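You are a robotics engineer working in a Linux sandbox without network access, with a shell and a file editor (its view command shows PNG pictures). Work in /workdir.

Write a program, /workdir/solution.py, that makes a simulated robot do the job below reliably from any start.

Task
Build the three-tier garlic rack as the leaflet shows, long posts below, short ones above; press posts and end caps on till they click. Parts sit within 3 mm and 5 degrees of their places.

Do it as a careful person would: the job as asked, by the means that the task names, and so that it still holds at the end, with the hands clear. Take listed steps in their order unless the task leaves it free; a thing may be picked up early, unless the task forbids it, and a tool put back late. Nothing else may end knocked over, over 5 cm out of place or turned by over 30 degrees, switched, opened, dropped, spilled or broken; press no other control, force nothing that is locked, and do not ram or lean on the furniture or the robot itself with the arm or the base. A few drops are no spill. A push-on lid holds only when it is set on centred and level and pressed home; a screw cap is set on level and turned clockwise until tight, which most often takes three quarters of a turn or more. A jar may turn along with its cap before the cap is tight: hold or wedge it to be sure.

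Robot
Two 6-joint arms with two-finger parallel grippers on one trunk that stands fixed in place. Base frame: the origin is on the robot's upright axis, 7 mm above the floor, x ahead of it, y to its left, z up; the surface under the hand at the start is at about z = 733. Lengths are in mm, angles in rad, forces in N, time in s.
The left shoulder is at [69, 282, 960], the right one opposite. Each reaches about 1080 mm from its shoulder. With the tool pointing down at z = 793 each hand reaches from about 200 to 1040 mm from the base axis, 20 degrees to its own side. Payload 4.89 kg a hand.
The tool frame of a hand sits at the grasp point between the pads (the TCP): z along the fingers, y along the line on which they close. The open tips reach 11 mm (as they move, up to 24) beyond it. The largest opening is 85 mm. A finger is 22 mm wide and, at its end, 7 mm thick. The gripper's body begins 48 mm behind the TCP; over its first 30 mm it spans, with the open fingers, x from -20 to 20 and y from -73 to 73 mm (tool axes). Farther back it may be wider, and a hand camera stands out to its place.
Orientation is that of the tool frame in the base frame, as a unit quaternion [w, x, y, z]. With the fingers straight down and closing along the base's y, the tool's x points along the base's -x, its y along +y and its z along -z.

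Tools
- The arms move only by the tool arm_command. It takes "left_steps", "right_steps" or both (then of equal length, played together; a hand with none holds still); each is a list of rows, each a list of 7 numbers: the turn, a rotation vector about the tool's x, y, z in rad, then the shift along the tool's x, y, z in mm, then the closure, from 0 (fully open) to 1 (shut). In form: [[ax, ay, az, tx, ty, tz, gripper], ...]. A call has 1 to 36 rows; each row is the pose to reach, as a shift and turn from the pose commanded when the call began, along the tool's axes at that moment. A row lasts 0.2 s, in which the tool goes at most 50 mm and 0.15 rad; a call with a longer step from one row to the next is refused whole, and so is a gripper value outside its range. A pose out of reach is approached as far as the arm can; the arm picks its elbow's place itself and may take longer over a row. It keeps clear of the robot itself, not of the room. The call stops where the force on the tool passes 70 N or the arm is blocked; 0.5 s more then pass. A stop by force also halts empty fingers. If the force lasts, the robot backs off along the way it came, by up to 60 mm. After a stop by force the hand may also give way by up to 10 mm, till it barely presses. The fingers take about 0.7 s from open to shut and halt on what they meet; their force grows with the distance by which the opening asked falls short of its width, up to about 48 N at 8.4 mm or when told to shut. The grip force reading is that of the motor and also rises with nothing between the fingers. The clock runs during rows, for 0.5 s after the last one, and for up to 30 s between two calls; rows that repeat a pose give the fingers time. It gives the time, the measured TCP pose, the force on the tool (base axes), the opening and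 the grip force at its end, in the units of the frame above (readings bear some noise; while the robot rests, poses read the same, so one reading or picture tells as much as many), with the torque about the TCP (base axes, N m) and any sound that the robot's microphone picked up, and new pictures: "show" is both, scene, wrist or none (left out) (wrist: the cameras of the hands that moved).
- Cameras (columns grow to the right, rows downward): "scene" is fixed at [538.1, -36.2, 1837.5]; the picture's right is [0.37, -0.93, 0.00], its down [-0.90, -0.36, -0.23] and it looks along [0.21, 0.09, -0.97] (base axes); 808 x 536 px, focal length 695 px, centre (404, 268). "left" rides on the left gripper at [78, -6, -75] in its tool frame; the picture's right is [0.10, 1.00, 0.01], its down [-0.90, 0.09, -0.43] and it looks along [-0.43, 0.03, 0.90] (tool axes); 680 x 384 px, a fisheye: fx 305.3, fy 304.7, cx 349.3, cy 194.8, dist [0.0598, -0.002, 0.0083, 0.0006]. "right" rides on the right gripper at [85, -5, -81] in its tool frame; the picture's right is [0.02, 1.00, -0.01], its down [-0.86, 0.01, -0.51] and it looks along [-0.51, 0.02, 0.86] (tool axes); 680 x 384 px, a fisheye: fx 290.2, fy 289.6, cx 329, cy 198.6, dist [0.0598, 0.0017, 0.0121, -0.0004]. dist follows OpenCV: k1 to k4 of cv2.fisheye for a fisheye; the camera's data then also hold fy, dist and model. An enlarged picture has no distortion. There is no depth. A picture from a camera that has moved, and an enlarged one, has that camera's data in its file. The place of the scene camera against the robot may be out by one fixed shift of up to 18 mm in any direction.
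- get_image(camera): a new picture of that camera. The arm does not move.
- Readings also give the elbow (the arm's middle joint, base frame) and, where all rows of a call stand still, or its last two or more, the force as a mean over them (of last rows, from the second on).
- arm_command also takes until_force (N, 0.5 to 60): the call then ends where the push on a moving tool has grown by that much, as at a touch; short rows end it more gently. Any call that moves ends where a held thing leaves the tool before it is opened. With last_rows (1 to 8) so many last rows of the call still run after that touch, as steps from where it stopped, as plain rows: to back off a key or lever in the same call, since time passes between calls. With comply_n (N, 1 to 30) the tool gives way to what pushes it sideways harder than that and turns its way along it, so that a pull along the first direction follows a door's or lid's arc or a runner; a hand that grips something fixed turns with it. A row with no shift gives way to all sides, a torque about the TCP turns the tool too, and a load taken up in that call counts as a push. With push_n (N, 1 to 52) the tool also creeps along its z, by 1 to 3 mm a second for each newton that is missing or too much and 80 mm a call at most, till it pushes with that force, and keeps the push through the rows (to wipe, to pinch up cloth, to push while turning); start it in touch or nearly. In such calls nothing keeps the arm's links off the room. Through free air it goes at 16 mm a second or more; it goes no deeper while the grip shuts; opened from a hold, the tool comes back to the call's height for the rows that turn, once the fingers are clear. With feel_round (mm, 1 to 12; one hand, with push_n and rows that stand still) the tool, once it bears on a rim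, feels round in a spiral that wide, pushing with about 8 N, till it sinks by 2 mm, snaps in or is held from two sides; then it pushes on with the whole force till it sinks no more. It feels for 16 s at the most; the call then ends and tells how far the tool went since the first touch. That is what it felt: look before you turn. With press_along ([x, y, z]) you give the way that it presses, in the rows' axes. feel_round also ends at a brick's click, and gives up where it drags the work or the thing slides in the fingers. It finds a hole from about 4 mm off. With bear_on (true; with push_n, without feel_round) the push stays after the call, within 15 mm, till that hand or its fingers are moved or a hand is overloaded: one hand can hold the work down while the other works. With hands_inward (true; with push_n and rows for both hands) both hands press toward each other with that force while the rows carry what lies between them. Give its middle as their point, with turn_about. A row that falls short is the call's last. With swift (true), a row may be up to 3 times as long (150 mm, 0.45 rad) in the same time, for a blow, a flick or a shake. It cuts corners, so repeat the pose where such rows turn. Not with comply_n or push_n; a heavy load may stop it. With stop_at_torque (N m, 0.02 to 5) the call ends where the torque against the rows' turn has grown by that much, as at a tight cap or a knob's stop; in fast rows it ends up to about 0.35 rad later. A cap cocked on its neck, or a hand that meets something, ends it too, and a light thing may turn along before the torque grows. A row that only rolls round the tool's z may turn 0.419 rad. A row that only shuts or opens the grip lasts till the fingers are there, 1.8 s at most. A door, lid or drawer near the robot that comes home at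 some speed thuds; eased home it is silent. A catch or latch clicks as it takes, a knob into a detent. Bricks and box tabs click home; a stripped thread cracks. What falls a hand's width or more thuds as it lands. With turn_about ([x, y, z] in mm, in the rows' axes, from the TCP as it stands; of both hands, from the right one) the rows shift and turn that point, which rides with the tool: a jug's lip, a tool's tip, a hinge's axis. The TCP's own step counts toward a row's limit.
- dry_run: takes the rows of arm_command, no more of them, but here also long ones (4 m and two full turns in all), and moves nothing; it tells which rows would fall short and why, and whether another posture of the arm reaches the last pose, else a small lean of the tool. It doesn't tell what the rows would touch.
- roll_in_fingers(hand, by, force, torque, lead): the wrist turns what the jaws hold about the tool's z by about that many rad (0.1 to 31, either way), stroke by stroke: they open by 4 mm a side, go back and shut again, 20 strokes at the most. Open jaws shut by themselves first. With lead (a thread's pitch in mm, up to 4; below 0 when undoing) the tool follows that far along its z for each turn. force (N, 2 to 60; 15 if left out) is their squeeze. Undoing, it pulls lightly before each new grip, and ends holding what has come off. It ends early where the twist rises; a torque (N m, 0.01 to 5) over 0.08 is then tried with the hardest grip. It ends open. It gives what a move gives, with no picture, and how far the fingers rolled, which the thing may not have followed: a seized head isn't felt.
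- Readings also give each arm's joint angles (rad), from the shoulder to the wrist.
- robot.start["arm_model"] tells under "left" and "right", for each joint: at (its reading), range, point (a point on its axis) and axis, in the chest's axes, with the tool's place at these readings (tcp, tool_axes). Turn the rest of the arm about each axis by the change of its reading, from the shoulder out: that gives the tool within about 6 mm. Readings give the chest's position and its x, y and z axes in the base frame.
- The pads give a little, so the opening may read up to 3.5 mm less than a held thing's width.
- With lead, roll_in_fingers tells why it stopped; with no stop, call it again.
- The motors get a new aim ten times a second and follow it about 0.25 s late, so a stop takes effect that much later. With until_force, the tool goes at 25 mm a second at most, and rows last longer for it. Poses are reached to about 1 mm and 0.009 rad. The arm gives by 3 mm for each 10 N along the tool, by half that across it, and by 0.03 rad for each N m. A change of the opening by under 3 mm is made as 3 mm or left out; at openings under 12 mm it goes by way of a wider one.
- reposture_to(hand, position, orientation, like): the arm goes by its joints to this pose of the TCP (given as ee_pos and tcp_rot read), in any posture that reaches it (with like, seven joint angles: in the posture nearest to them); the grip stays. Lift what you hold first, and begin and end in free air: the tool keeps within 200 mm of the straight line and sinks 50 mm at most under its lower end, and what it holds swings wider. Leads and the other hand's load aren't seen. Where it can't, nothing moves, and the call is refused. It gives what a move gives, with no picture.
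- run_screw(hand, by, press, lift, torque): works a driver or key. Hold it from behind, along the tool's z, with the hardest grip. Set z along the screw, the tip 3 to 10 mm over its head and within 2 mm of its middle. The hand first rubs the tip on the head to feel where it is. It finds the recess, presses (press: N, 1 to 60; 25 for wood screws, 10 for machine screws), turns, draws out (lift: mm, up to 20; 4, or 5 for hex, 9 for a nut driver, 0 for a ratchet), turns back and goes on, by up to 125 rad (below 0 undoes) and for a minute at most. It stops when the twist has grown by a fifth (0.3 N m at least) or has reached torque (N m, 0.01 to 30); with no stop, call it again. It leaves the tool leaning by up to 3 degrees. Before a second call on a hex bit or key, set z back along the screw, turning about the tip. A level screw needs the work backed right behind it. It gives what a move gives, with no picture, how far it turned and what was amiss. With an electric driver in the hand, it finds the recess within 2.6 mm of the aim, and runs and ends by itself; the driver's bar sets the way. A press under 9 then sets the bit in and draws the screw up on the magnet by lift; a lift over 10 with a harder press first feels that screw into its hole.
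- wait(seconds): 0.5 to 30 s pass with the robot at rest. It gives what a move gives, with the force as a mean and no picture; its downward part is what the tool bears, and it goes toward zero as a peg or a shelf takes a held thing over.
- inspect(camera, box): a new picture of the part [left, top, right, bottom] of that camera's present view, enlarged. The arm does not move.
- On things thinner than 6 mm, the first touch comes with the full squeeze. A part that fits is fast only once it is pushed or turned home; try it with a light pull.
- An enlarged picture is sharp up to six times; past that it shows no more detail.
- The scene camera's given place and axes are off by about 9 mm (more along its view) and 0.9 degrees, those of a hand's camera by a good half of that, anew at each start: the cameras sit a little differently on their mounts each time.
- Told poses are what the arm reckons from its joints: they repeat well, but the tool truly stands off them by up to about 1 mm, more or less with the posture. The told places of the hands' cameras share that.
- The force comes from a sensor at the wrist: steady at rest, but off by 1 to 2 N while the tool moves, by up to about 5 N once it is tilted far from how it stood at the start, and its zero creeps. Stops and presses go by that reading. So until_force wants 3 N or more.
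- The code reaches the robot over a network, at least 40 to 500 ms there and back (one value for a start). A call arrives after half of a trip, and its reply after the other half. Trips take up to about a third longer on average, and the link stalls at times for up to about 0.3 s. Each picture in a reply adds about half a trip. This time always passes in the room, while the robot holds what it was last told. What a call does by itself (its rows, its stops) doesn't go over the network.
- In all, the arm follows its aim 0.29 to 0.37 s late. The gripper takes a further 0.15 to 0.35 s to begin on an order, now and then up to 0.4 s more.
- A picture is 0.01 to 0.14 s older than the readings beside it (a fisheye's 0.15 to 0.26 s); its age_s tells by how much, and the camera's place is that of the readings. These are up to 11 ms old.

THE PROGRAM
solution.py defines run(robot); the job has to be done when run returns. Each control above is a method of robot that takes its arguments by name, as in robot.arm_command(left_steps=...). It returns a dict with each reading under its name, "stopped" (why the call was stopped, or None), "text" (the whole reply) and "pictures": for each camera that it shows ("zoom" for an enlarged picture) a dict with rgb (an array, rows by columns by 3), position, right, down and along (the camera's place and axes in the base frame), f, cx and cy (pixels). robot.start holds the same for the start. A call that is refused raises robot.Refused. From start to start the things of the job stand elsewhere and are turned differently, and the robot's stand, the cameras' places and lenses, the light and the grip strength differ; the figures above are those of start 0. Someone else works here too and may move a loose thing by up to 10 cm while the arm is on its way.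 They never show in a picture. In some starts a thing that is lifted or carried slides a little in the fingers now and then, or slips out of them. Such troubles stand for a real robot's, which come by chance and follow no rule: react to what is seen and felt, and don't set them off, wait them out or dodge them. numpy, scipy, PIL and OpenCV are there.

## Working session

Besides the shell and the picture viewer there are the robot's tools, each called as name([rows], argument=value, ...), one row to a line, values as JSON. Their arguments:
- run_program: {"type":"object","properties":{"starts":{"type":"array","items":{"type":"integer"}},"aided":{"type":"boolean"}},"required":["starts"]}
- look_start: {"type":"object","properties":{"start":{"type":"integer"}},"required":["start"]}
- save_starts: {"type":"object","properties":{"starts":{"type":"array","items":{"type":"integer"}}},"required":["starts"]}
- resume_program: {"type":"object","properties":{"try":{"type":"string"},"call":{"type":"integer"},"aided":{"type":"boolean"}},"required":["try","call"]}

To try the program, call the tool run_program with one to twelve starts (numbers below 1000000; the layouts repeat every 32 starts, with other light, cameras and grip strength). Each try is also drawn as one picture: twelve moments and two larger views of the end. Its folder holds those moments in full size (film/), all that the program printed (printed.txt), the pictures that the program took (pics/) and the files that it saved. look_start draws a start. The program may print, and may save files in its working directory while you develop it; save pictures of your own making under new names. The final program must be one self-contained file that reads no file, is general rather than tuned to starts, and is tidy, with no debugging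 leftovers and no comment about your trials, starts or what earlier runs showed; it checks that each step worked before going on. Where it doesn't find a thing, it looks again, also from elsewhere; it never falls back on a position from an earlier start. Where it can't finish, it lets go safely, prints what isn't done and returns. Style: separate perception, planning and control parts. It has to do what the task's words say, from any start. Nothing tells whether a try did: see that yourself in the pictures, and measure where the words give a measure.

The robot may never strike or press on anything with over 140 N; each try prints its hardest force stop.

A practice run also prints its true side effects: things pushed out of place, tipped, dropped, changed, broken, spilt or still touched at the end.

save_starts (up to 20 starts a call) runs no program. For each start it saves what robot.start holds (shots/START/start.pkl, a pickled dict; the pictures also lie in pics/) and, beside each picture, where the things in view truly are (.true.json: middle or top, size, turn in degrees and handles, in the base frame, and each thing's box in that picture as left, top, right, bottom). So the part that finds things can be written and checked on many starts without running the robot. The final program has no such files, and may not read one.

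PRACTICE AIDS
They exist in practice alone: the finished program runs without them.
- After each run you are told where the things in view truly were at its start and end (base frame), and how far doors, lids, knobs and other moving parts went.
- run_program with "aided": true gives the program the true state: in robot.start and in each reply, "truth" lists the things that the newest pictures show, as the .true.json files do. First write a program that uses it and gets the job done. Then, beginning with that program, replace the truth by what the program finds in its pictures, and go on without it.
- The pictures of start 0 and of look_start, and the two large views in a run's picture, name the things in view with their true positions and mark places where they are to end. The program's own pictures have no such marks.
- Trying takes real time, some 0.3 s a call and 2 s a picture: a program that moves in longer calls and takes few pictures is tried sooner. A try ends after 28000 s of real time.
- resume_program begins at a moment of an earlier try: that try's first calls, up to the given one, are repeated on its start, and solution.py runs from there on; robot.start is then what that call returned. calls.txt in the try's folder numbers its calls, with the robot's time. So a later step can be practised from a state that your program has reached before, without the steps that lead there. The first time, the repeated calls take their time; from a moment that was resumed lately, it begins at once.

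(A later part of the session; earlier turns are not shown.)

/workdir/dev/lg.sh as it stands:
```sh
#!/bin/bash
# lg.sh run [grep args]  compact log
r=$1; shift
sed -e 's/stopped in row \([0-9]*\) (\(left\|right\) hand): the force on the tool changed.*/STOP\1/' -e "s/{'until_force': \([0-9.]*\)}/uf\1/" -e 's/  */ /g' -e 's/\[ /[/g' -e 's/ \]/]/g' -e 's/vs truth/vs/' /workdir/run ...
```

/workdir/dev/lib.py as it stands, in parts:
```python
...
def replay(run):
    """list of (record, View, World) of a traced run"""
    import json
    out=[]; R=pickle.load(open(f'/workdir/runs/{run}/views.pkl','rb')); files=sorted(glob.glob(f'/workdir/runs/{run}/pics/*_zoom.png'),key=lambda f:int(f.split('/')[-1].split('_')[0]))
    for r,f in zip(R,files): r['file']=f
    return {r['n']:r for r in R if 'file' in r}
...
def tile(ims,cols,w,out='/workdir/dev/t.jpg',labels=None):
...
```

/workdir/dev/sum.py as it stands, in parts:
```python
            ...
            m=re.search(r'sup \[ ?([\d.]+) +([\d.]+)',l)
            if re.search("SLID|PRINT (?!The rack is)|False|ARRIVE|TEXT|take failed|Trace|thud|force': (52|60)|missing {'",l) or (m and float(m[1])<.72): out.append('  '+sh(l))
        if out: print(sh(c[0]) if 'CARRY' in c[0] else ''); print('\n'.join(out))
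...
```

```bash
cd /workdir && python dev/sum.py 016 | cut -c1-200; dev/lg.sh 016_start145 -E "PRESS|nudge|snap|CARRY" | cut -c1-110 | sed -n '8,26p;72,110p'; dev/lg.sh 016_start2 -E "PRESS|nudge|snap|CARRY" | cut -c1-110 | tail -28
```

```text
== 016_start138
  tips 0 maxF 49 lat 5.2 minF 0
== 016_start145
  tips 0 maxF 49 lat 3.6 minF 0
== 016_start2
  tips 3 maxF 47 lat 3.6 minF -0
== 016_start30
[180 418] CARRY right red basket [831. -267. 759.] -> [900. 50. 952.] seat lean 20/20 camz -0.3 cost 0.3
  [186 436] held red basket SLID d [0.4 0. -3.7] tilt [-12. 1. -0.] sup [0.83 0.27] vs [0.3 0.1 0.] tilt 1
[230 517] CARRY left cap [738. 226. 744.] -> [841. 127. 991.] seat lean 10/10 camz -0.2 cost 0.1
  [235 530] cmd l {} [742.4, 218.4, 916.9] F [-0.5, 0.2, 0.3] w 0.0 thud STOP7
  [235 530] ARRIVE the cap slipped out of the fingers from [734.2 224.9 762.] goal [839.02 129.27 1051.8] [0.12 -0.12 -0.98] at [742.4 218.4 916.9] slack 65 roll 0.60 17
  [235 530] TEXT "time_s: 530.2\nleft_ee_pos: [742.4, 218.4, 916.9]\nleft_tcp_rot: [0.083, 0.029, 0.996, -0.001]\nleft_force: [-0.5, 0.2, 0.3]\nleft_ft_torque: [-0.06, -0.0
  [235 530] PRINT Looking again: the cap slipped out of the fingers.
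  [251 576] refit cap False d [0. 0. 0.] tilt [0. 0. 0.] gap 0.0 sup [0.12 2.94] vs [-114. -0.8 -0.9] tilt 0
  [251 576] refit cap False d [0. 0. 0.] tilt [0. 0. 0.] gap 0.0 sup [0.09 3.45] vs [-114. 0.1 -0.9] tilt 0
  tips 1 maxF 34 lat 5.4 minF 0
[42 124] nudge [1.7 0.6 23.8] [960.5 -67.3 861.6] F [0.1 -0.4 1.6] w 19.6
[44 127] CARRY right long post [745. -182. 791.] -> [962. -233. 786.] seat lean 10/10 camz -0.2 cost 0.1
[53 147] PRESS grip
[54 149] nudge [-0. -0. -8.8] [960.2 -232.9 862.3] F [-1.7 -0.3 14.6] w 20.0
[55 150] nudge [-1. -0.3 -8.3] [959.8 -233.5 862.1] F [-1.8 0.9 26.8] w 20.0
[56 152] cmd r {} [959.7, -233.0, 861.6] F [1.8, -2.1, 37.6] w 20.0 snap 
[56 152] nudge [-0.7 0.8 -7.7] [959.7 -233. 861.6] F [1.8 -2.1 37.6] w 20.0
[57 154] nudge [1.7 -0.5 23.9] [960.2 -232.9 861.6] F [0. 0.1 0.7] w 20.0
[59 157] CARRY right long post [785. -214. 791.] -> [840. -232. 786.] seat lean 0/0 camz 0.0 cost 0.0
[68 176] PRESS grip
[69 178] nudge [-0. -0. -8.5] [839.5 -232. 863.2] F [-2. 0.3 15.7] w 19.6
[70 180] nudge [-1.4 -0.2 -7.8] [839.4 -232.1 863.1] F [-2.8 -0.5 30.5] w 19.6
[71 181] nudge [-1.5 -0.5 -6.] [838.8 -232.6 863.] F [-2. 0.8 40.2] w 19.6
[72 183] cmd r {} [838.8, -232.5, 862.1] F [-0.8, -0.6, 49.4] w 19.6 snap 
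[72 183] nudge [-0.7 0.6 -6.1] [838.8 -232.5 862.1] F [-0.8 -0.6 49.4] w 19.6
[73 185] nudge [3.7 0.2 27.1] [839.5 -232.3 862.1] F [0.1 0.5 1.] w 19.6
[75 188] CARRY left long post [952. 68. 791.] -> [841. -67. 786.] seat lean 20/20 camz -0.3 cost 0.1
[85 216] PRESS grip
[86 217] nudge [-0. -0. -8.7] [839.1 -66.8 862.8] F [-1.1 1.2 15.2] w 19.6
[223 536] cmd r uf6.0 [837.9, -233.9, 1046.3] F [-0.4, -0.1, 0.6] w 21.1 snap STOP5
[202 479] PRESS tips
[203 481] nudge [-0. -0. -9.3] [894.1 -29.9 1068.8] F [0.4 -0.7 8.] w 0.0
[204 482] nudge [0.6 -0.3 -11.4] [893.8 -29.9 1068.4] F [0.1 -1.1 24.] w 0.0
[205 484] nudge [0.8 -0.5 -9.] [893.6 -30.4 1067.9] F [-0.1 -0.5 38.] w 0.0
[206 486] cmd r {} [893.9, -30.8, 1067.2] F [-1.9, -2.4, 46.6] w 0.0 snap 
[206 486] nudge [0.9 0.3 -7.1] [893.9 -30.8 1067.2] F [-1.9 -2.4 46.6] w 0.0
[207 487] nudge [-2.3 0.5 31.7] [894.9 -29.9 1068.] F [-0.2 -0.2 1.2] w 0.0
[209 491] CARRY left cap [727. -47. 743.] -> [846. 181. 1020.] seat lean 10/10 camz -0.2 cost 0.1
[219 520] PRESS grip
[220 522] nudge [-0. -0. -8.3] [846.3 182.8 1049.8] F [0.9 0. 15.2] w 22.8
[221 524] nudge [0.2 -0.4 -8.] [846.4 183.1 1045.6] F [-0.2 1.5 20.8] w 22.4
[222 525] nudge [-0.2 0.4 11.9] [846.6 183.1 1045.9] F [0.9 0.3 1.6] w 22.4
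[226 531] PRESS tips
[227 533] nudge [-0. -0. -9.4] [846.2 174.2 1068.1] F [1.2 0.3 10.8] w 0.0
[228 534] nudge [0.2 0.1 -10.1] [846.2 174.1 1067.7] F [0.4 1.1 26.7] w 0.0
[229 536] cmd l {} [846.0, 174.5, 1066.6] F [1.4, -0.9, 39.5] w 0.0 snap 
[229 536] nudge [-0.2 0.5 -7.8] [846. 174.5 1066.6] F [1.4 -0.9 39.5] w 0.0
[230 538] nudge [-0. -0.6 22.2] [846.4 174.2 1067.1] F [1.3 0.3 1.8] w 0.0
[232 541] CARRY left cap [706. -8. 743.] -> [762. 85. 1020.] seat lean 10/10 camz -0.2 cost 0.1
[241 562] PRESS grip
[242 563] nudge [-0. -0. -8.6] [758.9 83.9 1050.1] F [-0.1 0.5 14.2] w 23.2
[243 565] nudge [-0.1 0.3 -8.5] [758.6 84. 1043.] F [-1.1 0.7 17.4] w 22.4
[244 566] nudge [0.1 -0.3 9.7] [758.9 84. 1043.3] F [0.6 -0.2 3.1] w 22.4
[248 573] PRESS tips
[249 574] nudge [-0. -0. -9.3] [767.9 84.4 1068.1] F [0.6 -0.3 9.] w 0.0
[250 576] cmd l {} [767.6, 84.5, 1066.6] F [0.0, 0.8, 26.9] w 0.0 snap 
[250 576] nudge [-0.1 0.3 -11.] [767.6 84.5 1066.6] F [0. 0.8 26.9] w 0.0
[251 578] nudge [0.1 -0.3 14.5] [768. 84.6 1067.1] F [0.9 -0.2 3.2] w 0.0
```

run_program(starts=[147,148,149,150,151,153,154,156,157,159,161,162], aided=true)

```text
start 147: the program ran to its end; ended at 636 s after 264 calls; force stops 0; side effects: none; picture: runs/017_start147/film.png
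truly, at the start (base frame, mm): green basket middle [947.0, -205.0, 764.0], turned 179.0 degrees; red basket middle [857.0, 134.0, 764.0], turned -34.0 degrees; yellow basket middle [792.0, -631.0, 764.0], turned 40.0 degrees; long post middle [819.0, -118.0, 785.0], turned -33.0 degrees; long post middle [727.0, -33.0, 785.0], turned 7.0 degrees; long post middle [788.0, -352.0, 785.0], turned -9.0 degrees; long post middle [792.0, -396.0, 785.0], turned -11.0 degrees; short post middle [849.0, -379.0, 773.0], turned 0.0 degrees; short post middle [698.0, -315.0, 773.0], turned 14.0 degrees; short post middle [812.0, 40.0, 773.0], turned -33.0 degrees; short post middle [801.0, -23.0, 773.0], turned 2.0 degrees; end cap middle [760.0, -153.0, 748.0], turned -44.0 degrees; end cap middle [722.0, -134.0, 748.0], turned -112.0 degrees; end cap middle [766.0, -83.0, 748.0], turned -163.0 degrees; end cap middle [768.0, -275.0, 748.0], turned 3.0 degrees
truly, at the end (base frame, mm): green basket middle [902.0, -199.0, 764.0], turned -120.0 degrees; red basket middle [902.0, -199.0, 891.0], turned -120.0 degrees; yellow basket middle [903.0, -199.0, 993.0], turned 60.0 degrees; long post middle [995.0, -158.0, 828.0], turned -33.0 degrees; long post middle [891.0, -98.0, 828.0], turned 7.0 degrees; long post middle [912.0, -300.0, 828.0], turned 51.0 degrees; long post middle [809.0, -240.0, 828.0], turned 3.0 degrees; short post middle [809.0, -240.0, 942.0], turned 0.0 degrees; short post middle [913.0, -300.0, 942.0], turned 14.0 degrees; short post middle [891.0, -98.0, 942.0], turned -48.0 degrees; short post middle [996.0, -158.0, 942.0], turned 2.0 degrees; end cap middle [810.0, -240.0, 1020.0], turned -52.0 degrees; end cap middle [914.0, -300.0, 1020.0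], turned -92.0 degrees; end cap middle [892.0, -98.0, 1020.0], turned -150.0 degrees; end cap middle [996.0, -158.0, 1020.0], turned 15.0 degrees
The rack is built.

start 148: the program ran to its end; ended at 553 s after 225 calls; force stops 0; side effects: none; picture: runs/017_start148/film.png
truly, at the start (base frame, mm): green basket middle [956.0, 85.0, 772.0], turned 174.0 degrees; yellow basket middle [924.0, -232.0, 772.0], turned 140.0 degrees; red basket middle [789.0, 400.0, 772.0], turned -65.0 degrees; long post middle [805.0, 212.0, 792.0], turned 19.0 degrees; long post middle [759.0, -2.0, 792.0], turned 36.0 degrees; long post middle [791.0, 71.0, 792.0], turned 3.0 degrees; long post middle [948.0, 311.0, 792.0], turned 22.0 degrees; short post middle [706.0, 154.0, 780.0], turned 8.0 degrees; short post middle [806.0, -94.0, 780.0], turned -8.0 degrees; short post middle [796.0, -45.0, 780.0], turned 14.0 degrees; short post middle [801.0, 273.0, 780.0], turned 36.0 degrees; end cap middle [716.0, 243.0, 757.0], turned -171.0 degrees; end cap middle [781.0, 105.0, 757.0], turned 99.0 degrees; end cap middle [829.0, 126.0, 757.0], turned -23.0 degrees; end cap middle [735.0, -70.0, 757.0], turned 13.0 degrees
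truly, at the end (base frame, mm): green basket middle [901.0, 50.0, 772.0], turned 60.0 degrees; yellow basket middle [901.0, 50.0, 892.0], turned -120.0 degrees; red basket middle [901.0, 50.0, 989.0], turned -120.0 degrees; long post middle [813.0, 12.0, 832.0], turned 4.0 degrees; long post middle [911.0, -45.0, 832.0], turned 36.0 degrees; long post middle [891.0, 146.0, 832.0], turned 3.0 degrees; long post middle [989.0, 89.0, 832.0], turned 8.0 degrees; short post middle [989.0, 88.0, 940.0], turned 8.0 degrees; short post middle [891.0, 146.0, 940.0], turned 36.0 degrees; short post middle [910.0, -45.0, 940.0], turned -2.0 degrees; short post middle [812.0, 12.0, 940.0], turned 52.0 degrees; end cap middle [892.0, 146.0, 1014.0], turned -142.0 degrees; end cap middle [911.0, -45.0, 1014.0], turned 83.0 degrees; end cap middle [989.0, 89.0, 1014.0], turned -39.0 degrees; end cap middle [813.0, 12.0, 1014.0], turned 12.0 degrees
The rack is built.

start 149: the program ran to its end; ended at 848 s after 299 calls; force stops 0; side effects: none; picture: runs/017_start149/film.png
truly, at the start (base frame, mm): green basket middle [889.0, -246.0, 760.0], turned -97.0 degrees; yellow basket middle [790.0, -553.0, 760.0], turned 160.0 degrees; red basket middle [823.0, 96.0, 760.0], turned -33.0 degrees; long post middle [955.0, -48.0, 782.0], turned 1.0 degrees; long post middle [774.0, -245.0, 782.0], turned -4.0 degrees; long post middle [713.0, -379.0, 782.0], turned -27.0 degrees; long post middle [867.0, -55.0, 782.0], turned -17.0 degrees; short post middle [775.0, -40.0, 769.0], turned 8.0 degrees; short post middle [1019.0, -239.0, 769.0], turned 30.0 degrees; short post middle [907.0, -399.0, 769.0], turned -42.0 degrees; short post middle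 [735.0, -46.0, 769.0], turned 38.0 degrees; end cap middle [814.0, -65.0, 744.0], turned 24.0 degrees; end cap middle [748.0, -123.0, 744.0], turned 26.0 degrees; end cap middle [785.0, -174.0, 744.0], turned 130.0 degrees; end cap middle [751.0, -298.0, 744.0], turned 18.0 degrees
truly, at the end (base frame, mm): green basket middle [890.0, -246.0, 760.0], turned -98.0 degrees; yellow basket middle [891.0, -246.0, 890.0], turned -98.0 degrees; red basket middle [891.0, -246.0, 994.0], turned -98.0 degrees; long post middle [962.0, -171.0, 825.0], turned -22.0 degrees; long post middle [818.0, -321.0, 825.0], turned -12.0 degrees; long post middle [841.0, -155.0, 825.0], turned -5.0 degrees; long post middle [939.0, -337.0, 825.0], turned -43.0 degrees; short post middle [841.0, -155.0, 942.0], turned 2.0 degrees; short post middle [962.0, -172.0, 942.0], turned 25.0 degrees; short post middle [940.0, -337.0, 942.0], turned -79.0 degrees; short post middle [819.0, -321.0, 942.0], turned 80.0 degrees; end cap middle [820.0, -321.0, 1021.0], turned 30.0 degrees; end cap middle [842.0, -155.0, 1021.0], turned 139.0 degrees; end cap middle [941.0, -337.0, 1021.0], turned 153.0 degrees; end cap middle [963.0, -172.0, 1021.0], turned 56.0 degrees
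Looking again: the short post slipped out of the fingers.
Looking again: the short post slipped out of the fingers.
Looking again: the cap slipped out of the fingers.
The rack is built.

start 150: the program ran to its end; ended at 812 s after 276 calls; force stops 0; side effects: none; picture: runs/017_start150/film.png
truly, at the start (base frame, mm): green basket middle [897.0, -18.0, 769.0], turned 126.0 degrees; red basket middle [760.0, 332.0, 769.0], turned -56.0 degrees; yellow basket middle [964.0, -441.0, 769.0], turned 50.0 degrees; long post middle [666.0, 139.0, 789.0], turned 20.0 degrees; long post middle [716.0, 92.0, 789.0], turned 8.0 degrees; long post middle [744.0, 143.0, 789.0], turned -22.0 degrees; long post middle [762.0, -190.0, 789.0], turned 0.0 degrees; short post middle [703.0, -211.0, 777.0], turned 38.0 degrees; short post middle [866.0, 101.0, 777.0], turned 12.0 degrees; short post middle [827.0, -221.0, 777.0], turned 5.0 degrees; short post middle [917.0, -172.0, 777.0], turned -28.0 degrees; end cap middle [819.0, 160.0, 754.0], turned -144.0 degrees; end cap middle [710.0, 1.0, 754.0], turned 173.0 degrees; end cap middle [762.0, -64.0, 754.0], turned -86.0 degrees; end cap middle [665.0, -67.0, 754.0], turned 6.0 degrees
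truly, at the end (base frame, mm): green basket middle [898.0, -18.0, 769.0], turned 126.0 degrees; red basket middle [899.0, -18.0, 891.0], turned -54.0 degrees; yellow basket middle [900.0, -19.0, 988.0], turned 126.0 degrees; long post middle [806.0, 11.0, 830.0], turned 12.0 degrees; long post middle [898.0, 79.0, 830.0], turned 14.0 degrees; long post middle [898.0, -116.0, 830.0], turned -45.0 degrees; long post middle [991.0, -48.0, 830.0], turned 6.0 degrees; short post middle [899.0, -116.0, 940.0], turned 44.0 degrees; short post middle [899.0, 79.0, 940.0], turned 48.0 degrees; short post middle [806.0, 11.0, 940.0], turned 26.0 degrees; short post middle [992.0, -48.0, 940.0], turned -67.0 degrees; end cap middle [993.0, -48.0, 1014.0], turned -168.0 degrees; end cap middle [807.0, 11.0, 1014.0], turned -165.0 degrees; end cap middle [900.0, -116.0, 1014.0], turned -126.0 degrees; end cap middle [900.0, 79.0, 1014.0], turned 42.0 degrees
Looking again: not found: a basket or the leaflet.
The rack is built.

start 151: the program ran to its end; ended at 531 s after 230 calls; force stops 0; side effects: none; picture: runs/017_start151/film.png
truly, at the start (base frame, mm): green basket middle [901.0, -85.0, 765.0], turned -46.0 degrees; red basket middle [853.0, -404.0, 765.0], turned 141.0 degrees; yellow basket middle [909.0, 263.0, 765.0], turned 19.0 degrees; long post middle [988.0, 79.0, 788.0], turned -9.0 degrees; long post middle [723.0, -296.0, 788.0], turned 15.0 degrees; long post middle [817.0, 106.0, 788.0], turned 3.0 degrees; long post middle [797.0, -210.0, 788.0], turned 35.0 degrees; short post middle [924.0, 93.0, 775.0], turned -7.0 degrees; short post middle [1021.0, -271.0, 775.0], turned -22.0 degrees; short post middle [861.0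, -207.0, 775.0], turned -9.0 degrees; short post middle [781.0, 49.0, 775.0], turned 23.0 degrees; end cap middle [744.0, 17.0, 749.0], turned 4.0 degrees; end cap middle [738.0, -27.0, 749.0], turned -123.0 degrees; end cap middle [757.0, -77.0, 749.0], turned -5.0 degrees; end cap middle [733.0, -219.0, 749.0], turned -10.0 degrees
truly, at the end (base frame, mm): green basket middle [904.0, -83.0, 765.0], turned -47.0 degrees; red basket middle [905.0, -83.0, 898.0], turned 133.0 degrees; yellow basket middle [905.0, -83.0, 1004.0], turned -47.0 degrees; long post middle [891.0, 22.0, 832.0], turned -12.0 degrees; long post middle [917.0, -188.0, 832.0], turned 13.0 degrees; long post middle [1008.0, -102.0, 832.0], turned -14.0 degrees; long post middle [800.0, -63.0, 832.0], turned 47.0 degrees; short post middle [801.0, -64.0, 951.0], turned 5.0 degrees; short post middle [1009.0, -102.0, 951.0], turned -9.0 degrees; short post middle [892.0, 22.0, 951.0], turned -70.0 degrees; short post middle [918.0, -188.0, 951.0], turned 8.0 degrees; end cap middle [919.0, -188.0, 1032.0], turned -50.0 degrees; end cap middle [892.0, 21.0, 1032.0], turned -155.0 degrees; end cap middle [1009.0, -103.0, 1032.0], turned -36.0 degrees; end cap middle [801.0, -64.0, 1032.0], turned -4.0 degrees
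The rack is built.

start 153: the program ran to its end; ended at 639 s after 229 calls; force stops 0; side effects: none; picture: runs/017_start153/film.png
truly, at the start (base frame, mm): green basket middle [851.0, -116.0, 776.0], turned 37.0 degrees; red basket middle [843.0, 289.0, 776.0], turned -25.0 degrees; yellow basket middle [773.0, -494.0, 776.0], turned -164.0 degrees; long post middle [681.0, 61.0, 799.0], turned 38.0 degrees; long post middle [653.0, -24.0, 799.0], turned -13.0 degrees; long post middle [914.0, -282.0, 799.0], turned 11.0 degrees; long post middle [779.0, -319.0, 799.0], turned -18.0 degrees; short post middle [650.0, -252.0, 786.0], turned 2.0 degrees; short post middle [845.0, 52.0, 786.0], turned 2.0 degrees; short post middle [917.0, 84.0, 786.0], turned -15.0 degrees; short post middle [740.0, -314.0, 786.0], turned -23.0 degrees; end cap middle [802.0, 62.0, 760.0], turned 16.0 degrees; end cap middle [690.0, -73.0, 760.0], turned 2.0 degrees; end cap middle [645.0, -115.0, 760.0], turned -25.0 degrees; end cap middle [676.0, -191.0, 760.0], turned -57.0 degrees
truly, at the end (base frame, mm): green basket middle [852.0, -116.0, 776.0], turned 38.0 degrees; red basket middle [852.0, -115.0, 911.0], turned -142.0 degrees; yellow basket middle [853.0, -115.0, 1018.0], turned -142.0 degrees; long post middle [882.0, -13.0, 844.0], turned 31.0 degrees; long post middle [822.0, -219.0, 844.0], turned -34.0 degrees; long post middle [959.0, -113.0, 844.0], turned 19.0 degrees; long post middle [744.0, -118.0, 844.0], turned -10.0 degrees; short post middle [822.0, -218.0, 964.0], turned 8.0 degrees; short post middle [745.0, -118.0, 964.0], turned -5.0 degrees; short post middle [882.0, -12.0, 964.0], turned -23.0 degrees; short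 post middle [959.0, -113.0, 964.0], turned -16.0 degrees; end cap middle [960.0, -112.0, 1046.0], turned -18.0 degrees; end cap middle [746.0, -118.0, 1046.0], turned -20.0 degrees; end cap middle [882.0, -12.0, 1046.0], turned -15.0 degrees; end cap middle [823.0, -218.0, 1046.0], turned 10.0 degrees
Looking again: the rack isn't where it was.
The rack is built.

start 154: the program ran to its end; ended at 499 s after 195 calls; force stops 0; side effects: none; picture: runs/017_start154/film.png
truly, at the start (base frame, mm): green basket middle [888.0, 107.0, 777.0], turned 19.0 degrees; red basket middle [817.0, -356.0, 777.0], turned 44.0 degrees; yellow basket middle [687.0, 480.0, 777.0], turned 65.0 degrees; long post middle [746.0, 337.0, 800.0], turned 0.0 degrees; long post middle [722.0, -55.0, 800.0], turned -35.0 degrees; long post middle [732.0, 240.0, 800.0], turned -20.0 degrees; long post middle [791.0, 235.0, 800.0], turned -10.0 degrees; short post middle [734.0, -183.0, 759.0], turned 176.0 degrees; short post middle [721.0, 188.0, 786.0], turned -38.0 degrees; short post middle [838.0, -115.0, 786.0], turned 24.0 degrees; short post middle [879.0, -77.0, 759.0], turned -100.0 degrees; end cap middle [676.0, 206.0, 760.0], turned -4.0 degrees; end cap middle [762.0, 69.0, 760.0], turned -49.0 degrees; end cap middle [662.0, 96.0, 760.0], turned 48.0 degrees; end cap middle [663.0, -90.0, 760.0], turned 159.0 degrees
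truly, at the end (base frame, mm): green basket middle [889.0, 107.0, 777.0], turned 20.0 degrees; red basket middle [890.0, 107.0, 912.0], turned 20.0 degrees; yellow basket middle [890.0, 107.0, 1021.0], turned 20.0 degrees; long post middle [828.0, 18.0, 844.0], turned -25.0 degrees; long post middle [993.0, 77.0, 844.0], turned -15.0 degrees; long post middle [785.0, 138.0, 844.0], turned -30.0 degrees; long post middle [949.0, 197.0, 844.0], turned -20.0 degrees; short post middle [993.0, 76.0, 967.0], turned 124.0 degrees; short post middle [950.0, 197.0, 967.0], turned -45.0 degrees; short post middle [829.0, 17.0, 967.0], turned 29.0 degrees; short post middle [786.0, 138.0, 967.0], turned 144.0 degrees; end cap middle [786.0, 138.0, 1049.0], turned -29.0 degrees; end cap middle [994.0, 76.0, 1049.0], turned -90.0 degrees; end cap middle [951.0, 197.0, 1049.0], turned 53.0 degrees; end cap middle [830.0, 17.0, 1049.0], turned 147.0 degrees
The rack is built.

start 156: the program ran to its end; ended at 512 s after 231 calls; force stops 0; side effects: none; picture: runs/017_start156/film.png
truly, at the start (base frame, mm): green basket middle [851.0, -7.0, 760.0], turned 76.0 degrees; red basket middle [837.0, 374.0, 760.0], turned 132.0 degrees; yellow basket middle [894.0, -395.0, 760.0], turned -99.0 degrees; long post middle [944.0, -192.0, 782.0], turned 34.0 degrees; long post middle [771.0, 184.0, 782.0], turned 9.0 degrees; long post middle [782.0, -172.0, 782.0], turned -11.0 degrees; long post middle [808.0, 203.0, 782.0], turned -1.0 degrees; short post middle [660.0, -196.0, 743.0], turned -106.0 degrees; short post middle [977.0, 168.0, 769.0], turned -24.0 degrees; short post middle [815.0, -146.0, 769.0], turned -24.0 degrees; short post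 middle [680.0, 112.0, 769.0], turned 11.0 degrees; end cap middle [744.0, 76.0, 744.0], turned -9.0 degrees; end cap middle [690.0, 71.0, 744.0], turned 96.0 degrees; end cap middle [688.0, -12.0, 744.0], turned -1.0 degrees; end cap middle [746.0, -152.0, 744.0], turned 90.0 degrees
truly, at the end (base frame, mm): green basket middle [853.0, -8.0, 760.0], turned 76.0 degrees; red basket middle [854.0, -7.0, 893.0], turned 76.0 degrees; yellow basket middle [854.0, -7.0, 1000.0], turned -104.0 degrees; long post middle [893.0, -106.0, 827.0], turned 49.0 degrees; long post middle [935.0, 60.0, 827.0], turned -20.0 degrees; long post middle [771.0, -75.0, 827.0], turned -11.0 degrees; long post middle [813.0, 91.0, 827.0], turned -16.0 degrees; short post middle [936.0, 60.0, 947.0], turned 105.0 degrees; short post middle [814.0, 91.0, 947.0], turned -39.0 degrees; short post middle [893.0, -106.0, 947.0], turned -55.0 degrees; short post middle [771.0, -75.0, 947.0], turned -33.0 degrees; end cap middle [936.0, 61.0, 1028.0], turned -42.0 degrees; end cap middle [894.0, -106.0, 1028.0], turned 82.0 degrees; end cap middle [814.0, 92.0, 1028.0], turned -30.0 degrees; end cap middle [772.0, -75.0, 1028.0], turned 105.0 degrees
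The rack is built.

start 157: the program ran to its end; ended at 813 s after 294 calls; force stops 0; side effects: none; picture: runs/017_start157/film.png
truly, at the start (base frame, mm): green basket middle [901.0, -49.0, 761.0], turned 5.0 degrees; yellow basket middle [782.0, 390.0, 761.0], turned 65.0 degrees; red basket middle [917.0, -322.0, 761.0], turned -36.0 degrees; long post middle [846.0, 176.0, 783.0], turned -44.0 degrees; long post middle [859.0, -154.0, 783.0], turned -7.0 degrees; long post middle [734.0, -239.0, 783.0], turned -39.0 degrees; long post middle [767.0, 135.0, 783.0], turned 2.0 degrees; short post middle [752.0, 79.0, 770.0], turned -45.0 degrees; short post middle [728.0, 127.0, 770.0], turned -4.0 degrees; short post middle [671.0, -164.0, 770.0], turned 45.0 degrees; short post middle [745.0, -193.0, 770.0], turned 28.0 degrees; end cap middle [686.0, 46.0, 746.0], turned -152.0 degrees; end cap middle [765.0, 17.0, 746.0], turned -20.0 degrees; end cap middle [684.0, -56.0, 746.0], turned 174.0 degrees; end cap middle [687.0, -225.0, 746.0], turned 114.0 degrees
truly, at the end (base frame, mm): green basket middle [879.0, -25.0, 761.0], turned 90.0 degrees; yellow basket middle [880.0, -25.0, 890.0], turned -90.0 degrees; red basket middle [881.0, -25.0, 993.0], turned 90.0 degrees; long post middle [818.0, 57.0, 826.0], turned -44.0 degrees; long post middle [819.0, -109.0, 826.0], turned -7.0 degrees; long post middle [940.0, 58.0, 826.0], turned -26.0 degrees; long post middle [941.0, -108.0, 826.0], turned -13.0 degrees; short post middle [940.0, 58.0, 942.0], turned -15.0 degrees; short post middle [941.0, -108.0, 942.0], turned -19.0 degrees; short post middle [819.0, 57.0, 942.0], turned 23.0 degrees; short post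 middle [820.0, -109.0, 942.0], turned 29.0 degrees; end cap middle [821.0, -109.0, 1020.0], turned -136.0 degrees; end cap middle [942.0, -108.0, 1020.0], turned -6.0 degrees; end cap middle [820.0, 57.0, 1020.0], turned 159.0 degrees; end cap middle [941.0, 58.0, 1020.0], turned 114.0 degrees
Looking again: the long post slipped out of the fingers.
Looking again: the short post slipped out of the fingers.
Looking again: the red basket slipped out of the fingers.
The rack is built.

start 159: the program ran to its end; ended at 516 s after 244 calls; force stops 0; side effects: none; picture: runs/017_start159/film.png
truly, at the start (base frame, mm): green basket middle [971.0, -50.0, 769.0], turned -10.0 degrees; red basket middle [869.0, -372.0, 769.0], turned -13.0 degrees; yellow basket middle [813.0, 373.0, 769.0], turned 117.0 degrees; long post middle [742.0, -305.0, 791.0], turned -2.0 degrees; long post middle [883.0, 181.0, 791.0], turned -25.0 degrees; long post middle [732.0, -208.0, 791.0], turned -7.0 degrees; long post middle [786.0, -99.0, 791.0], turned -4.0 degrees; short post middle [882.0, -231.0, 778.0], turned -38.0 degrees; short post middle [738.0, 88.0, 778.0], turned -47.0 degrees; short post middle [837.0, 82.0, 778.0], turned -37.0 degrees; short post middle [826.0, 150.0, 778.0], turned 7.0 degrees; end cap middle [706.0, 218.0, 753.0], turned -14.0 degrees; end cap middle [687.0, -132.0, 753.0], turned -3.0 degrees; end cap middle [732.0, -55.0, 753.0], turned 27.0 degrees; end cap middle [658.0, -288.0, 753.0], turned -129.0 degrees
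truly, at the end (base frame, mm): green basket middle [879.0, -51.0, 769.0], turned -60.0 degrees; red basket middle [880.0, -51.0, 899.0], turned -60.0 degrees; yellow basket middle [881.0, -51.0, 1003.0], turned 120.0 degrees; long post middle [868.0, -154.0, 834.0], turned 13.0 degrees; long post middle [890.0, 52.0, 834.0], turned -40.0 degrees; long post middle [784.0, -10.0, 834.0], turned 9.0 degrees; long post middle [974.0, -92.0, 834.0], turned -3.0 degrees; short post middle [975.0, -92.0, 951.0], turned -27.0 degrees; short post middle [869.0, -154.0, 951.0], turned -61.0 degrees; short post middle [890.0, 52.0, 951.0], turned 22.0 degrees; short post middle [784.0, -10.0, 951.0], turned 7.0 degrees; end cap middle [785.0, -10.0, 1031.0], turned -28.0 degrees; end cap middle [891.0, 52.0, 1031.0], turned 28.0 degrees; end cap middle [976.0, -92.0, 1031.0], turned 27.0 degrees; end cap middle [870.0, -154.0, 1031.0], turned -144.0 degrees
The rack is built.

start 161: the program ran to its end; ended at 719 s after 280 calls; force stops 0; side effects: none; picture: runs/017_start161/film.png
truly, at the start (base frame, mm): green basket middle [805.0, -31.0, 776.0], turned -172.0 degrees; red basket middle [724.0, -348.0, 776.0], turned 90.0 degrees; yellow basket middle [738.0, 395.0, 776.0], turned 32.0 degrees; long post middle [760.0, 161.0, 798.0], turned -10.0 degrees; long post middle [843.0, -184.0, 798.0], turned -37.0 degrees; long post middle [922.0, 94.0, 798.0], turned 22.0 degrees; long post middle [733.0, -209.0, 798.0], turned 18.0 degrees; short post middle [603.0, -190.0, 785.0], turned -17.0 degrees; short post middle [756.0, -180.0, 785.0], turned 1.0 degrees; short post middle [702.0, 149.0, 785.0], turned -19.0 degrees; short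 post middle [667.0, 129.0, 785.0], turned 3.0 degrees; end cap middle [636.0, 52.0, 760.0], turned 78.0 degrees; end cap middle [611.0, 3.0, 760.0], turned 69.0 degrees; end cap middle [615.0, -60.0, 760.0], turned -32.0 degrees; end cap middle [614.0, -111.0, 760.0], turned -21.0 degrees
truly, at the end (base frame, mm): green basket middle [806.0, -31.0, 776.0], turned -172.0 degrees; red basket middle [807.0, -32.0, 904.0], turned -172.0 degrees; yellow basket middle [808.0, -32.0, 1008.0], turned 8.0 degrees; long post middle [897.0, -80.0, 840.0], turned -32.0 degrees; long post middle [732.0, -103.0, 840.0], turned -29.0 degrees; long post middle [880.0, 40.0, 840.0], turned -30.0 degrees; long post middle [716.0, 18.0, 840.0], turned 11.0 degrees; short post middle [733.0, -103.0, 956.0], turned -25.0 degrees; short post middle [881.0, 40.0, 956.0], turned -7.0 degrees; short post middle [897.0, -81.0, 956.0], turned -26.0 degrees; short post middle [717.0, 17.0, 956.0], turned -5.0 degrees; end cap middle [898.0, -81.0, 1035.0], turned 84.0 degrees; end cap middle [717.0, 17.0, 1035.0], turned 62.0 degrees; end cap middle [882.0, 40.0, 1035.0], turned -9.0 degrees; end cap middle [734.0, -103.0, 1035.0], turned 17.0 degrees
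Looking again: not found: a basket or the leaflet.
The rack is built.

start 162: the program ran to its end; ended at 647 s after 285 calls; force stops 0; side effects: none; picture: runs/017_start162/film.png
truly, at the start (base frame, mm): green basket middle [867.0, 76.0, 759.0], turned 138.0 degrees; yellow basket middle [1043.0, -276.0, 759.0], turned 178.0 degrees; red basket middle [731.0, 456.0, 759.0], turned 92.0 degrees; long post middle [711.0, 183.0, 781.0], turned -17.0 degrees; long post middle [860.0, -121.0, 781.0], turned 47.0 degrees; long post middle [855.0, 273.0, 781.0], turned -10.0 degrees; long post middle [796.0, -94.0, 781.0], turned 34.0 degrees; short post middle [699.0, -85.0, 768.0], turned 2.0 degrees; short post middle [757.0, 226.0, 768.0], turned 46.0 degrees; short post middle [793.0, 252.0, 768.0], turned -30.0 degrees; short post middle [977.0, -109.0, 741.0], turned -163.0 degrees; end cap middle [683.0, 125.0, 742.0], turned 28.0 degrees; end cap middle [684.0, 51.0, 742.0], turned 23.0 degrees; end cap middle [707.0, -8.0, 742.0], turned 30.0 degrees; end cap middle [727.0, -47.0, 742.0], turned -2.0 degrees
truly, at the end (base frame, mm): green basket middle [869.0, 76.0, 759.0], turned 138.0 degrees; yellow basket middle [869.0, 76.0, 894.0], turned 137.0 degrees; red basket middle [870.0, 76.0, 1002.0], turned -43.0 degrees; long post middle [848.0, 182.0, 826.0], turned -14.0 degrees; long post middle [762.0, 87.0, 826.0], turned 66.0 degrees; long post middle [977.0, 65.0, 826.0], turned -16.0 degrees; long post middle [891.0, -30.0, 826.0], turned 37.0 degrees; short post middle [848.0, 182.0, 948.0], turned 22.0 degrees; short post middle [762.0, 88.0, 948.0], turned 34.0 degrees; short post middle [891.0, -30.0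, 948.0], turned -97.0 degrees; short post middle [977.0, 64.0, 948.0], turned 143.0 degrees; end cap middle [977.0, 64.0, 1030.0], turned 39.0 degrees; end cap middle [890.0, -30.0, 1030.0], turned 23.0 degrees; end cap middle [762.0, 89.0, 1030.0], turned 75.0 degrees; end cap middle [849.0, 182.0, 1030.0], turned -52.0 degrees
Looking again: the short post slipped out of the fingers.
The rack is built.
```

```bash
cd /workdir; sed -i 's/|ARRIVE|TEXT|/|ARRIVE(?!.*slipped)|/' dev/sum.py; python dev/sum.py 017 | cut -c1-170; cat dev/lib.py; dev/lg.sh 017_start150 | head -6;  dev/lg.sh 017_start161 | head -6
```

```text
== 017_start147

  [17 53] stock 9s 7 missing {'long post': 2, 'short post': 1} new
  [29 108] stock 11s 11 missing {'long post': 1, 'short post': 1} new
[175 450] CARRY right yellow basket [792. -631. 765.] -> [901. -199. 968.] seat lean 0/0 camz 0.0 cost 0.0
  [181 469] held yellow basket SLID d [-0.1 0.4 -9.3] tilt [5. -3. -0.] sup [0.97 0.24] vs [-0.7 -0.2 0.8] tilt 1
  tips 2 maxF 37 lat 3.9 minF 0
== 017_start148
  tips 0 maxF 37 lat 4.0 minF 0
== 017_start149

  [17 55] stock 8s 7 missing {'long post': 1, 'short post': 2} new
[28 109] CARRY right short post [1019. -238. 770.] -> [720. -200. 735.] aside lean 20/20 camz -0.3 cost 0.3
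  [33 144] PRINT Looking again: the short post slipped out of the fingers.
[76 265] CARRY right long post [867. -55. 783.] -> [939. -336. 778.] seat lean 10/10 camz -0.2 cost 0.0
  [82 281] held long post SLID d [0.3 0. -2.8] tilt [5. -3. 0.] sup [0.95 0.54] vs [0. -0.5 0.6] tilt 1
[171 486] CARRY right short post [735. -46. 770.] -> [819. -320. 907.] seat lean 0/0 camz -0.0 cost 0.0
  [176 500] cmd r {} [747.7, -88.1, 919.6] F [0.5, 0.1, 0.0] w 0.0 thud STOP8
  [176 500] TEXT "time_s: 500.3\nleft_ee_pos: [479.7, 520.7, 1080.5]\nleft_tcp_rot: [-0.003, -0.003, 1.0, 0.002]\nleft_force: [0.4, 0.1, 0.4]\nleft_ft_torque: [-0.01, 0.0
  [176 500] PRINT Looking again: the short post slipped out of the fingers.
  [193 554] refit short post False d [0. 0. 0.] tilt [0. 0. 0.] gap 0.0 sup [0.05 3.42] vs [-121.5 17.3 0.2] tilt 0
[247 690] CARRY right cap [748. -123. 746.] -> [841. -155. 1011.] seat lean 10/10 camz -0.2 cost 0.1
  [252 706] cmd r {} [744.5, -123.1, 953.4] F [0.7, 0.6, -0.1] w 0.0 thud STOP7
  [252 706] TEXT "time_s: 706.0\nleft_ee_pos: [480.1, 520.2, 1080.0]\nleft_tcp_rot: [-0.002, -0.001, 1.0, -0.002]\nleft_force: [0.0, -0.1, 0.7]\nleft_ft_torque: [0.02, -0
  [252 706] PRINT Looking again: the cap slipped out of the fingers.
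  [269 761] refit cap False d [0. 0. 0.] tilt [0. 0. 0.] gap 0.0 sup [0.08 2.32] vs [-121.1 16.3 0.1] tilt 0
  [269 761] refit cap False d [0. 0. 0.] tilt [0. 0. 0.] gap 0.0 sup [0.08 2.56] vs [-121. 16.4 0.1] tilt 0
  tips 0 maxF 39 lat 3.5 minF -1
== 017_start150

  [17 54] stock 6s 7 missing {'short post': 1} new
  [38 146] PRINT Looking again: not found: a basket or the leaflet.
  [54 205] stock 8s 7 missing {'long post': 2, 'short post': 1} new
  [65 260] stock 9s 11 missing {'long post': 1} new
  tips 0 maxF 48 lat 4.3 minF -0
== 017_start151
  tips 0 maxF 47 lat 4.8 minF -0
== 017_start153
[66 184] CARRY left red basket [843. 289. 777.] -> [851. -116. 883.] seat lean 20/20 camz -0.3 cost 0.1
  [74 210] rack False d [0. 0. 0.] rot [0. 0. 0.] sup [0. 0.] vs [-0. 0.4 0.9] tilt 0
  [74 210] PRINT Looking again: the rack isn't where it was.
  tips 0 maxF 29 lat 3.9 minF -0
== 017_start154
[68 181] CARRY right red basket [817. -358. 776.] -> [888. 107. 884.] seat lean 20/20 camz -0.3 cost 0.4
  RETRY x2
  [80 217] held red basket SLID d [-0.4 -0.7 -3.] tilt [48. 18. -2.] sup [0.89 0.29] vs [-0. -1. 0.2] tilt 4
  tips 0 maxF 14 lat 1.3 minF 0
== 017_start156
  tips 0 maxF 50 lat 6.2 minF 0
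== 017_start157
[56 152] CARRY left long post [734. -239. 784.] -> [936. 59. 778.] seat lean 20/20 camz -0.3 cost 0.1
  [63 175] PRINT Looking again: the long post slipped out of the fingers.
  [79 227] refit long post False d [0. 0. 0.] tilt [0. 0. 0.] gap 0.0 sup [0.05 6.25] vs [-29.6 -118.4 43.6] tilt 0
  [79 227] refit long post False d [0. 0. 0.] tilt [0. 0. 0.] gap 0.0 sup [0. 4.51] vs [91.4 -117.5 43.6] tilt 0
[163 429] CARRY left short post [672. -164. 771.] -> [817. 58. 907.] seat lean 0/0 camz 0.0 cost 0.0
  [169 452] cmd l {} [766.7, -19.0, 961.4] F [-0.9, -0.6, -0.4] w 0.0 thud STOP12
  [169 452] TEXT "time_s: 452.3\nleft_ee_pos: [766.7, -19.0, 961.4]\nleft_tcp_rot: [-0.001, 0.173, 0.985, -0.002]\nleft_force: [-0.9, -0.6, -0.4]\nleft_ft_torque: [0.09, 
  [169 452] PRINT Looking again: the short post slipped out of the fingers.
  [185 503] refit short post False d [0. 0. 0.] tilt [0. 0. 0.] gap 0.0 sup [0.07 3.61] vs [-120.7 -2.2 0.3] tilt 0
[201 548] CARRY right red basket [917. -322. 762.] -> [879. -24. 968.] seat lean 10/10 camz -0.2 cost 0.1
  [207 574] cmd r {} [840.1, -168.5, 1048.6] F [-0.3, 0.3, -0.7] w 0.0 thud STOP22
  [207 574] TEXT "time_s: 574.0\nleft_ee_pos: [481.4, 520.8, 1080.1]\nleft_tcp_rot: [0.0, 0.001, 1.0, -0.001]\nleft_force: [-0.8, -0.4, -0.7]\nleft_ft_torque: [0.06, -0.0
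  [207 574] PRINT Looking again: the red basket slipped out of the fingers.
  tips 0 maxF 30 lat 4.0 minF -1
== 017_start159
  tips 0 maxF 50 lat 3.9 minF 0
== 017_start161

  [39 134] PRINT Looking again: not found: a basket or the leaflet.
  tips 0 maxF 51 lat 6.2 minF 0
== 017_start162
[131 295] CARRY right short post [976. -108. 743.] -> [866. -136. 743.] aside lean 35/35 camz -0.6 cost 2.0
  [138 320] cmd r {} [898.7, -167.2, 875.3] F [-0.4, 0.2, 0.2] w 22.8 thud STOP9
  [138 320] TEXT "time_s: 320.5\nleft_ee_pos: [479.9, 520.0, 1081.2]\nleft_tcp_rot: [-0.003, -0.001, 1.0, 0.001]\nleft_force: [1.0, 0.3, -0.6]\nleft_ft_torque: [-0.06, 0.
  [138 320] PRINT Looking again: the short post slipped out of the fingers.
  [154 368] refit short post False d [0. 0. 0.] tilt [0. 0. 0.] gap 0.0 sup [0.05 2.58] vs [84.7 94.3 0.4] tilt 0
  tips 4 maxF 50 lat 3.8 minF -2
import sys,types,glob,pickle,numpy as np,cv2,time
np.set_printoptions(suppress=True,linewidth=200,precision=3)
S=types.ModuleType('S'); sys.modules['S']=S
for f in sorted(glob.glob('/workdir/src/*.py')): exec(compile(open(f).read(),f,'exec'),S.__dict__)
def draw(view,things,k=1,others=None):
    im=np.clip(view.rgb[:,:,::-1],0,255).astype(np.uint8).copy()
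    im=cv2.resize(im,None,fx=k,fy=k,interpolation=cv2.INTER_CUBIC)
    for t in things:
        o=S.Outline(t,view,things if others is None else others)
        if len(o)<3: continue
        near=max(1,.5*o.zoom); off,d=o.offsets(near+1)
        for p,a,b in zip(o.pixels,off,d):
            cv2.circle(im,tuple(int(round(x)) for x in ((p+.5)*k-.5)*16),16,(255,255,0) if abs(a)<near and b>.15 else (255,0,255),-1,cv2.LINE_AA,4)
    return im
def from_truth(T):
    s=[t for t in T if 'basket' in t['name']][0]['size'][0]/188; out=[]
    for t in T:
        c=np.array(t['centre']); n=t['name']; z=t['foot_top_z'][0]
        if 'basket' in n: out.append(S.Thing('basket',[*c[:2],z],S.yawed(np.radians(t['yaw'])),s,n.split()[0]))
        elif n!='leaflet' and t['tilt']<30: out.append(S.Thing(n.replace('end ',''),[*c[:2],z],None,s))
    return out
def views_of(d):
    V=[]
    for x in d['data']:
        b=[]; c=x['cam']; st=x['state']
        if c!='scene':
            q=st[c+'_tcp_rot']; b=[S.Thing('fingers',st[c+'_ee_pos'],S.Rotation.from_quat([*q[1:],q[0]]).as_matrix(),shape=S.finger_shape(round(st[c+'_grip_width']),2))]
        V.append(S.View(c,x['pic'],np.zeros(6),b))
    return V
def replay(run):
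    """list of (record, View, World) of a traced run"""
    import json
    out=[]; R=pickle.load(open(f'/workdir/runs/{run}/views.pkl','rb')); files=sorted(glob.glob(f'/workdir/runs/{run}/pics/*_zoom.png'),key=lambda f:int(f.split('/')[-1].split('_')[0]))
    for r,f in zip(R,files): r['file']=f
    return {r['n']:r for r in R if 'file' in r}
def view(r,corr=None):
    pic=dict(r['pic'],rgb=cv2.imread(r['file'])[:,:,::-1]); c=r['cam']
    b=[S.Balls(*x) for x in r['balls']] if c=='scene' else [S.Thing('fingers',r['arms'][c][0][:3,3],r['arms'][c][0][:3,:3],shape=S.finger_shape(round(r['arms'][c][1]),1))]
    return S.View(c,pic,r['corr'] if corr is None else corr[c],b)
def world(r):
    w=r['world']; W=S.World(w['ground'],w['scale'],S.Thing(*w['leaflet']),w['order'],[S.Thing(*t) for t in w['loose']],w['outline'])
    if w['base']: W.rack=S.Rack(S.Thing(*w['base']),w['order']); W.rack.built=[W.rack.places[i] for i in w['built']]
    return W
def held(r):
    h=r['arms'][r['cam']][2]; return h and S.Thing(*h)
def tile(ims,cols,w,out='/workdir/dev/t.jpg',labels=None):
    cells=[]
    for i,im in enumerate(ims):
        k=w/max(im.shape[:2]); im=cv2.resize(im,None,fx=k,fy=k,interpolation=cv2.INTER_AREA); c=np.zeros((w,w,3),np.uint8); c[:im.shape[0],:im.shape[1]]=im[:w,:w]
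        if labels: cv2.putText(c,str(labels[i]),(4,16),0,.55,(0,255,255),1,cv2.LINE_AA)
        cells.append(c)
    while len(cells)%cols: cells.append(0*cells[0])
    cv2.imwrite(out,np.vstack([np.hstack(cells[i:i+cols]) for i in range(0,len(cells),cols)]))
[17 54] stock 6s 7 missing {'short post': 1} new 
[17 54] first world 15s (np.float64(745.1), np.float64(179.8), ['green', 'red', 'yellow'], {'short post': 1}) {'scene': array([11.86, -11.22, 7.14, 0. , 0.01, 0.]), 'left
[17 54] g [897.5 -18.4 770.] 0.99 | y [964.4 -441.5 770.] 1.00 | r [760.4 331.1 770.] 0.98 | l [665.9 138.8 790.5] 0.80 | l [716.3 91.4 790.5] 0.76 | l [744. 142.7 790.5]
[28 108] first world 8s None {'scene': array([10.67, -10.75, 8.66, 0. , 0.01, 0.01]), 'left': array([4.27, 0.5 , 0.12, -0.01, -0. , 0.]), 'right': array([5.39, 0. , 10.8 
[38 146] first world 9s None {'scene': array([11.05, -10.87, 7.9 , 0. , 0.01, 0.01]), 'left': array([4.32, 0.57, -0.38, -0.01, -0. , 0.]), 'right': array([5.48, -0.11, 10
[38 146] PRINT Looking again: not found: a basket or the leaflet.
[18 50] first world 10s None {'scene': array([8.88, -3.1 , 16.55, -0. , -0.01, -0.01]), 'left': array([-3.7 , -4.87, 1.87, 0. , 0. , -0.]), 'right': array([3.2 , -7.21, -
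[29 96] first world 11s None {'scene': array([10.72, -3.86, 16.19, -0.01, -0.01, -0.01]), 'left': array([-3.54, -5.2 , 1.92, 0. , 0. , -0.]), 'right': array([3.54, -7.88,
[39 134] first world 12s None {'scene': array([10.22, -3.87, 16.65, -0. , -0.01, -0.01]), 'left': array([-3.44, -5.26, 1.97, 0. , 0. , -0.]), 'right': array([3.51, -7.83,
[39 134] PRINT Looking again: not found: a basket or the leaflet.
[55 191] first world 9s None {'scene': array([9.59, -3.08, 16.78, -0. , -0.01, -0.01]), 'left': array([-3.88, -4.94, 2.54, 0. , 0. , -0.]), 'right': array([3.15, -7.49, -
[66 236] first world 11s None {'scene': array([11.09, -3.47, 17.53, -0. , -0.01, -0.01]), 'left': array([-3.45, -5.24, 2.58, 0. , 0. , -0.]), 'right': array([3.66, -8.11,
```

```bash
cd /workdir/dev && sed -i 's/|ARRIVE(?!.\*slipped)|/|ARRIVE(?! the .* slipped)|/; s/|thud|/|cmd.*thud|/' sum.py && cat > t7.py <<'EOF'
from lib import *
ims=[];lab=[]
for run in ('017_start161','017_start150','017_start147','017_start149'):
    R=replay(run); rs=[R[n] for n in sorted(R)][:7]
    for r in (rs[0],rs[1],rs[2]):
        ims.append(cv2.imread(r['file'])); lab.append(run[-3:]+' '+str(r['n']))
tile(ims,3,520,labels=lab)
EOF
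python t7.py
```

```text
(no output)
```

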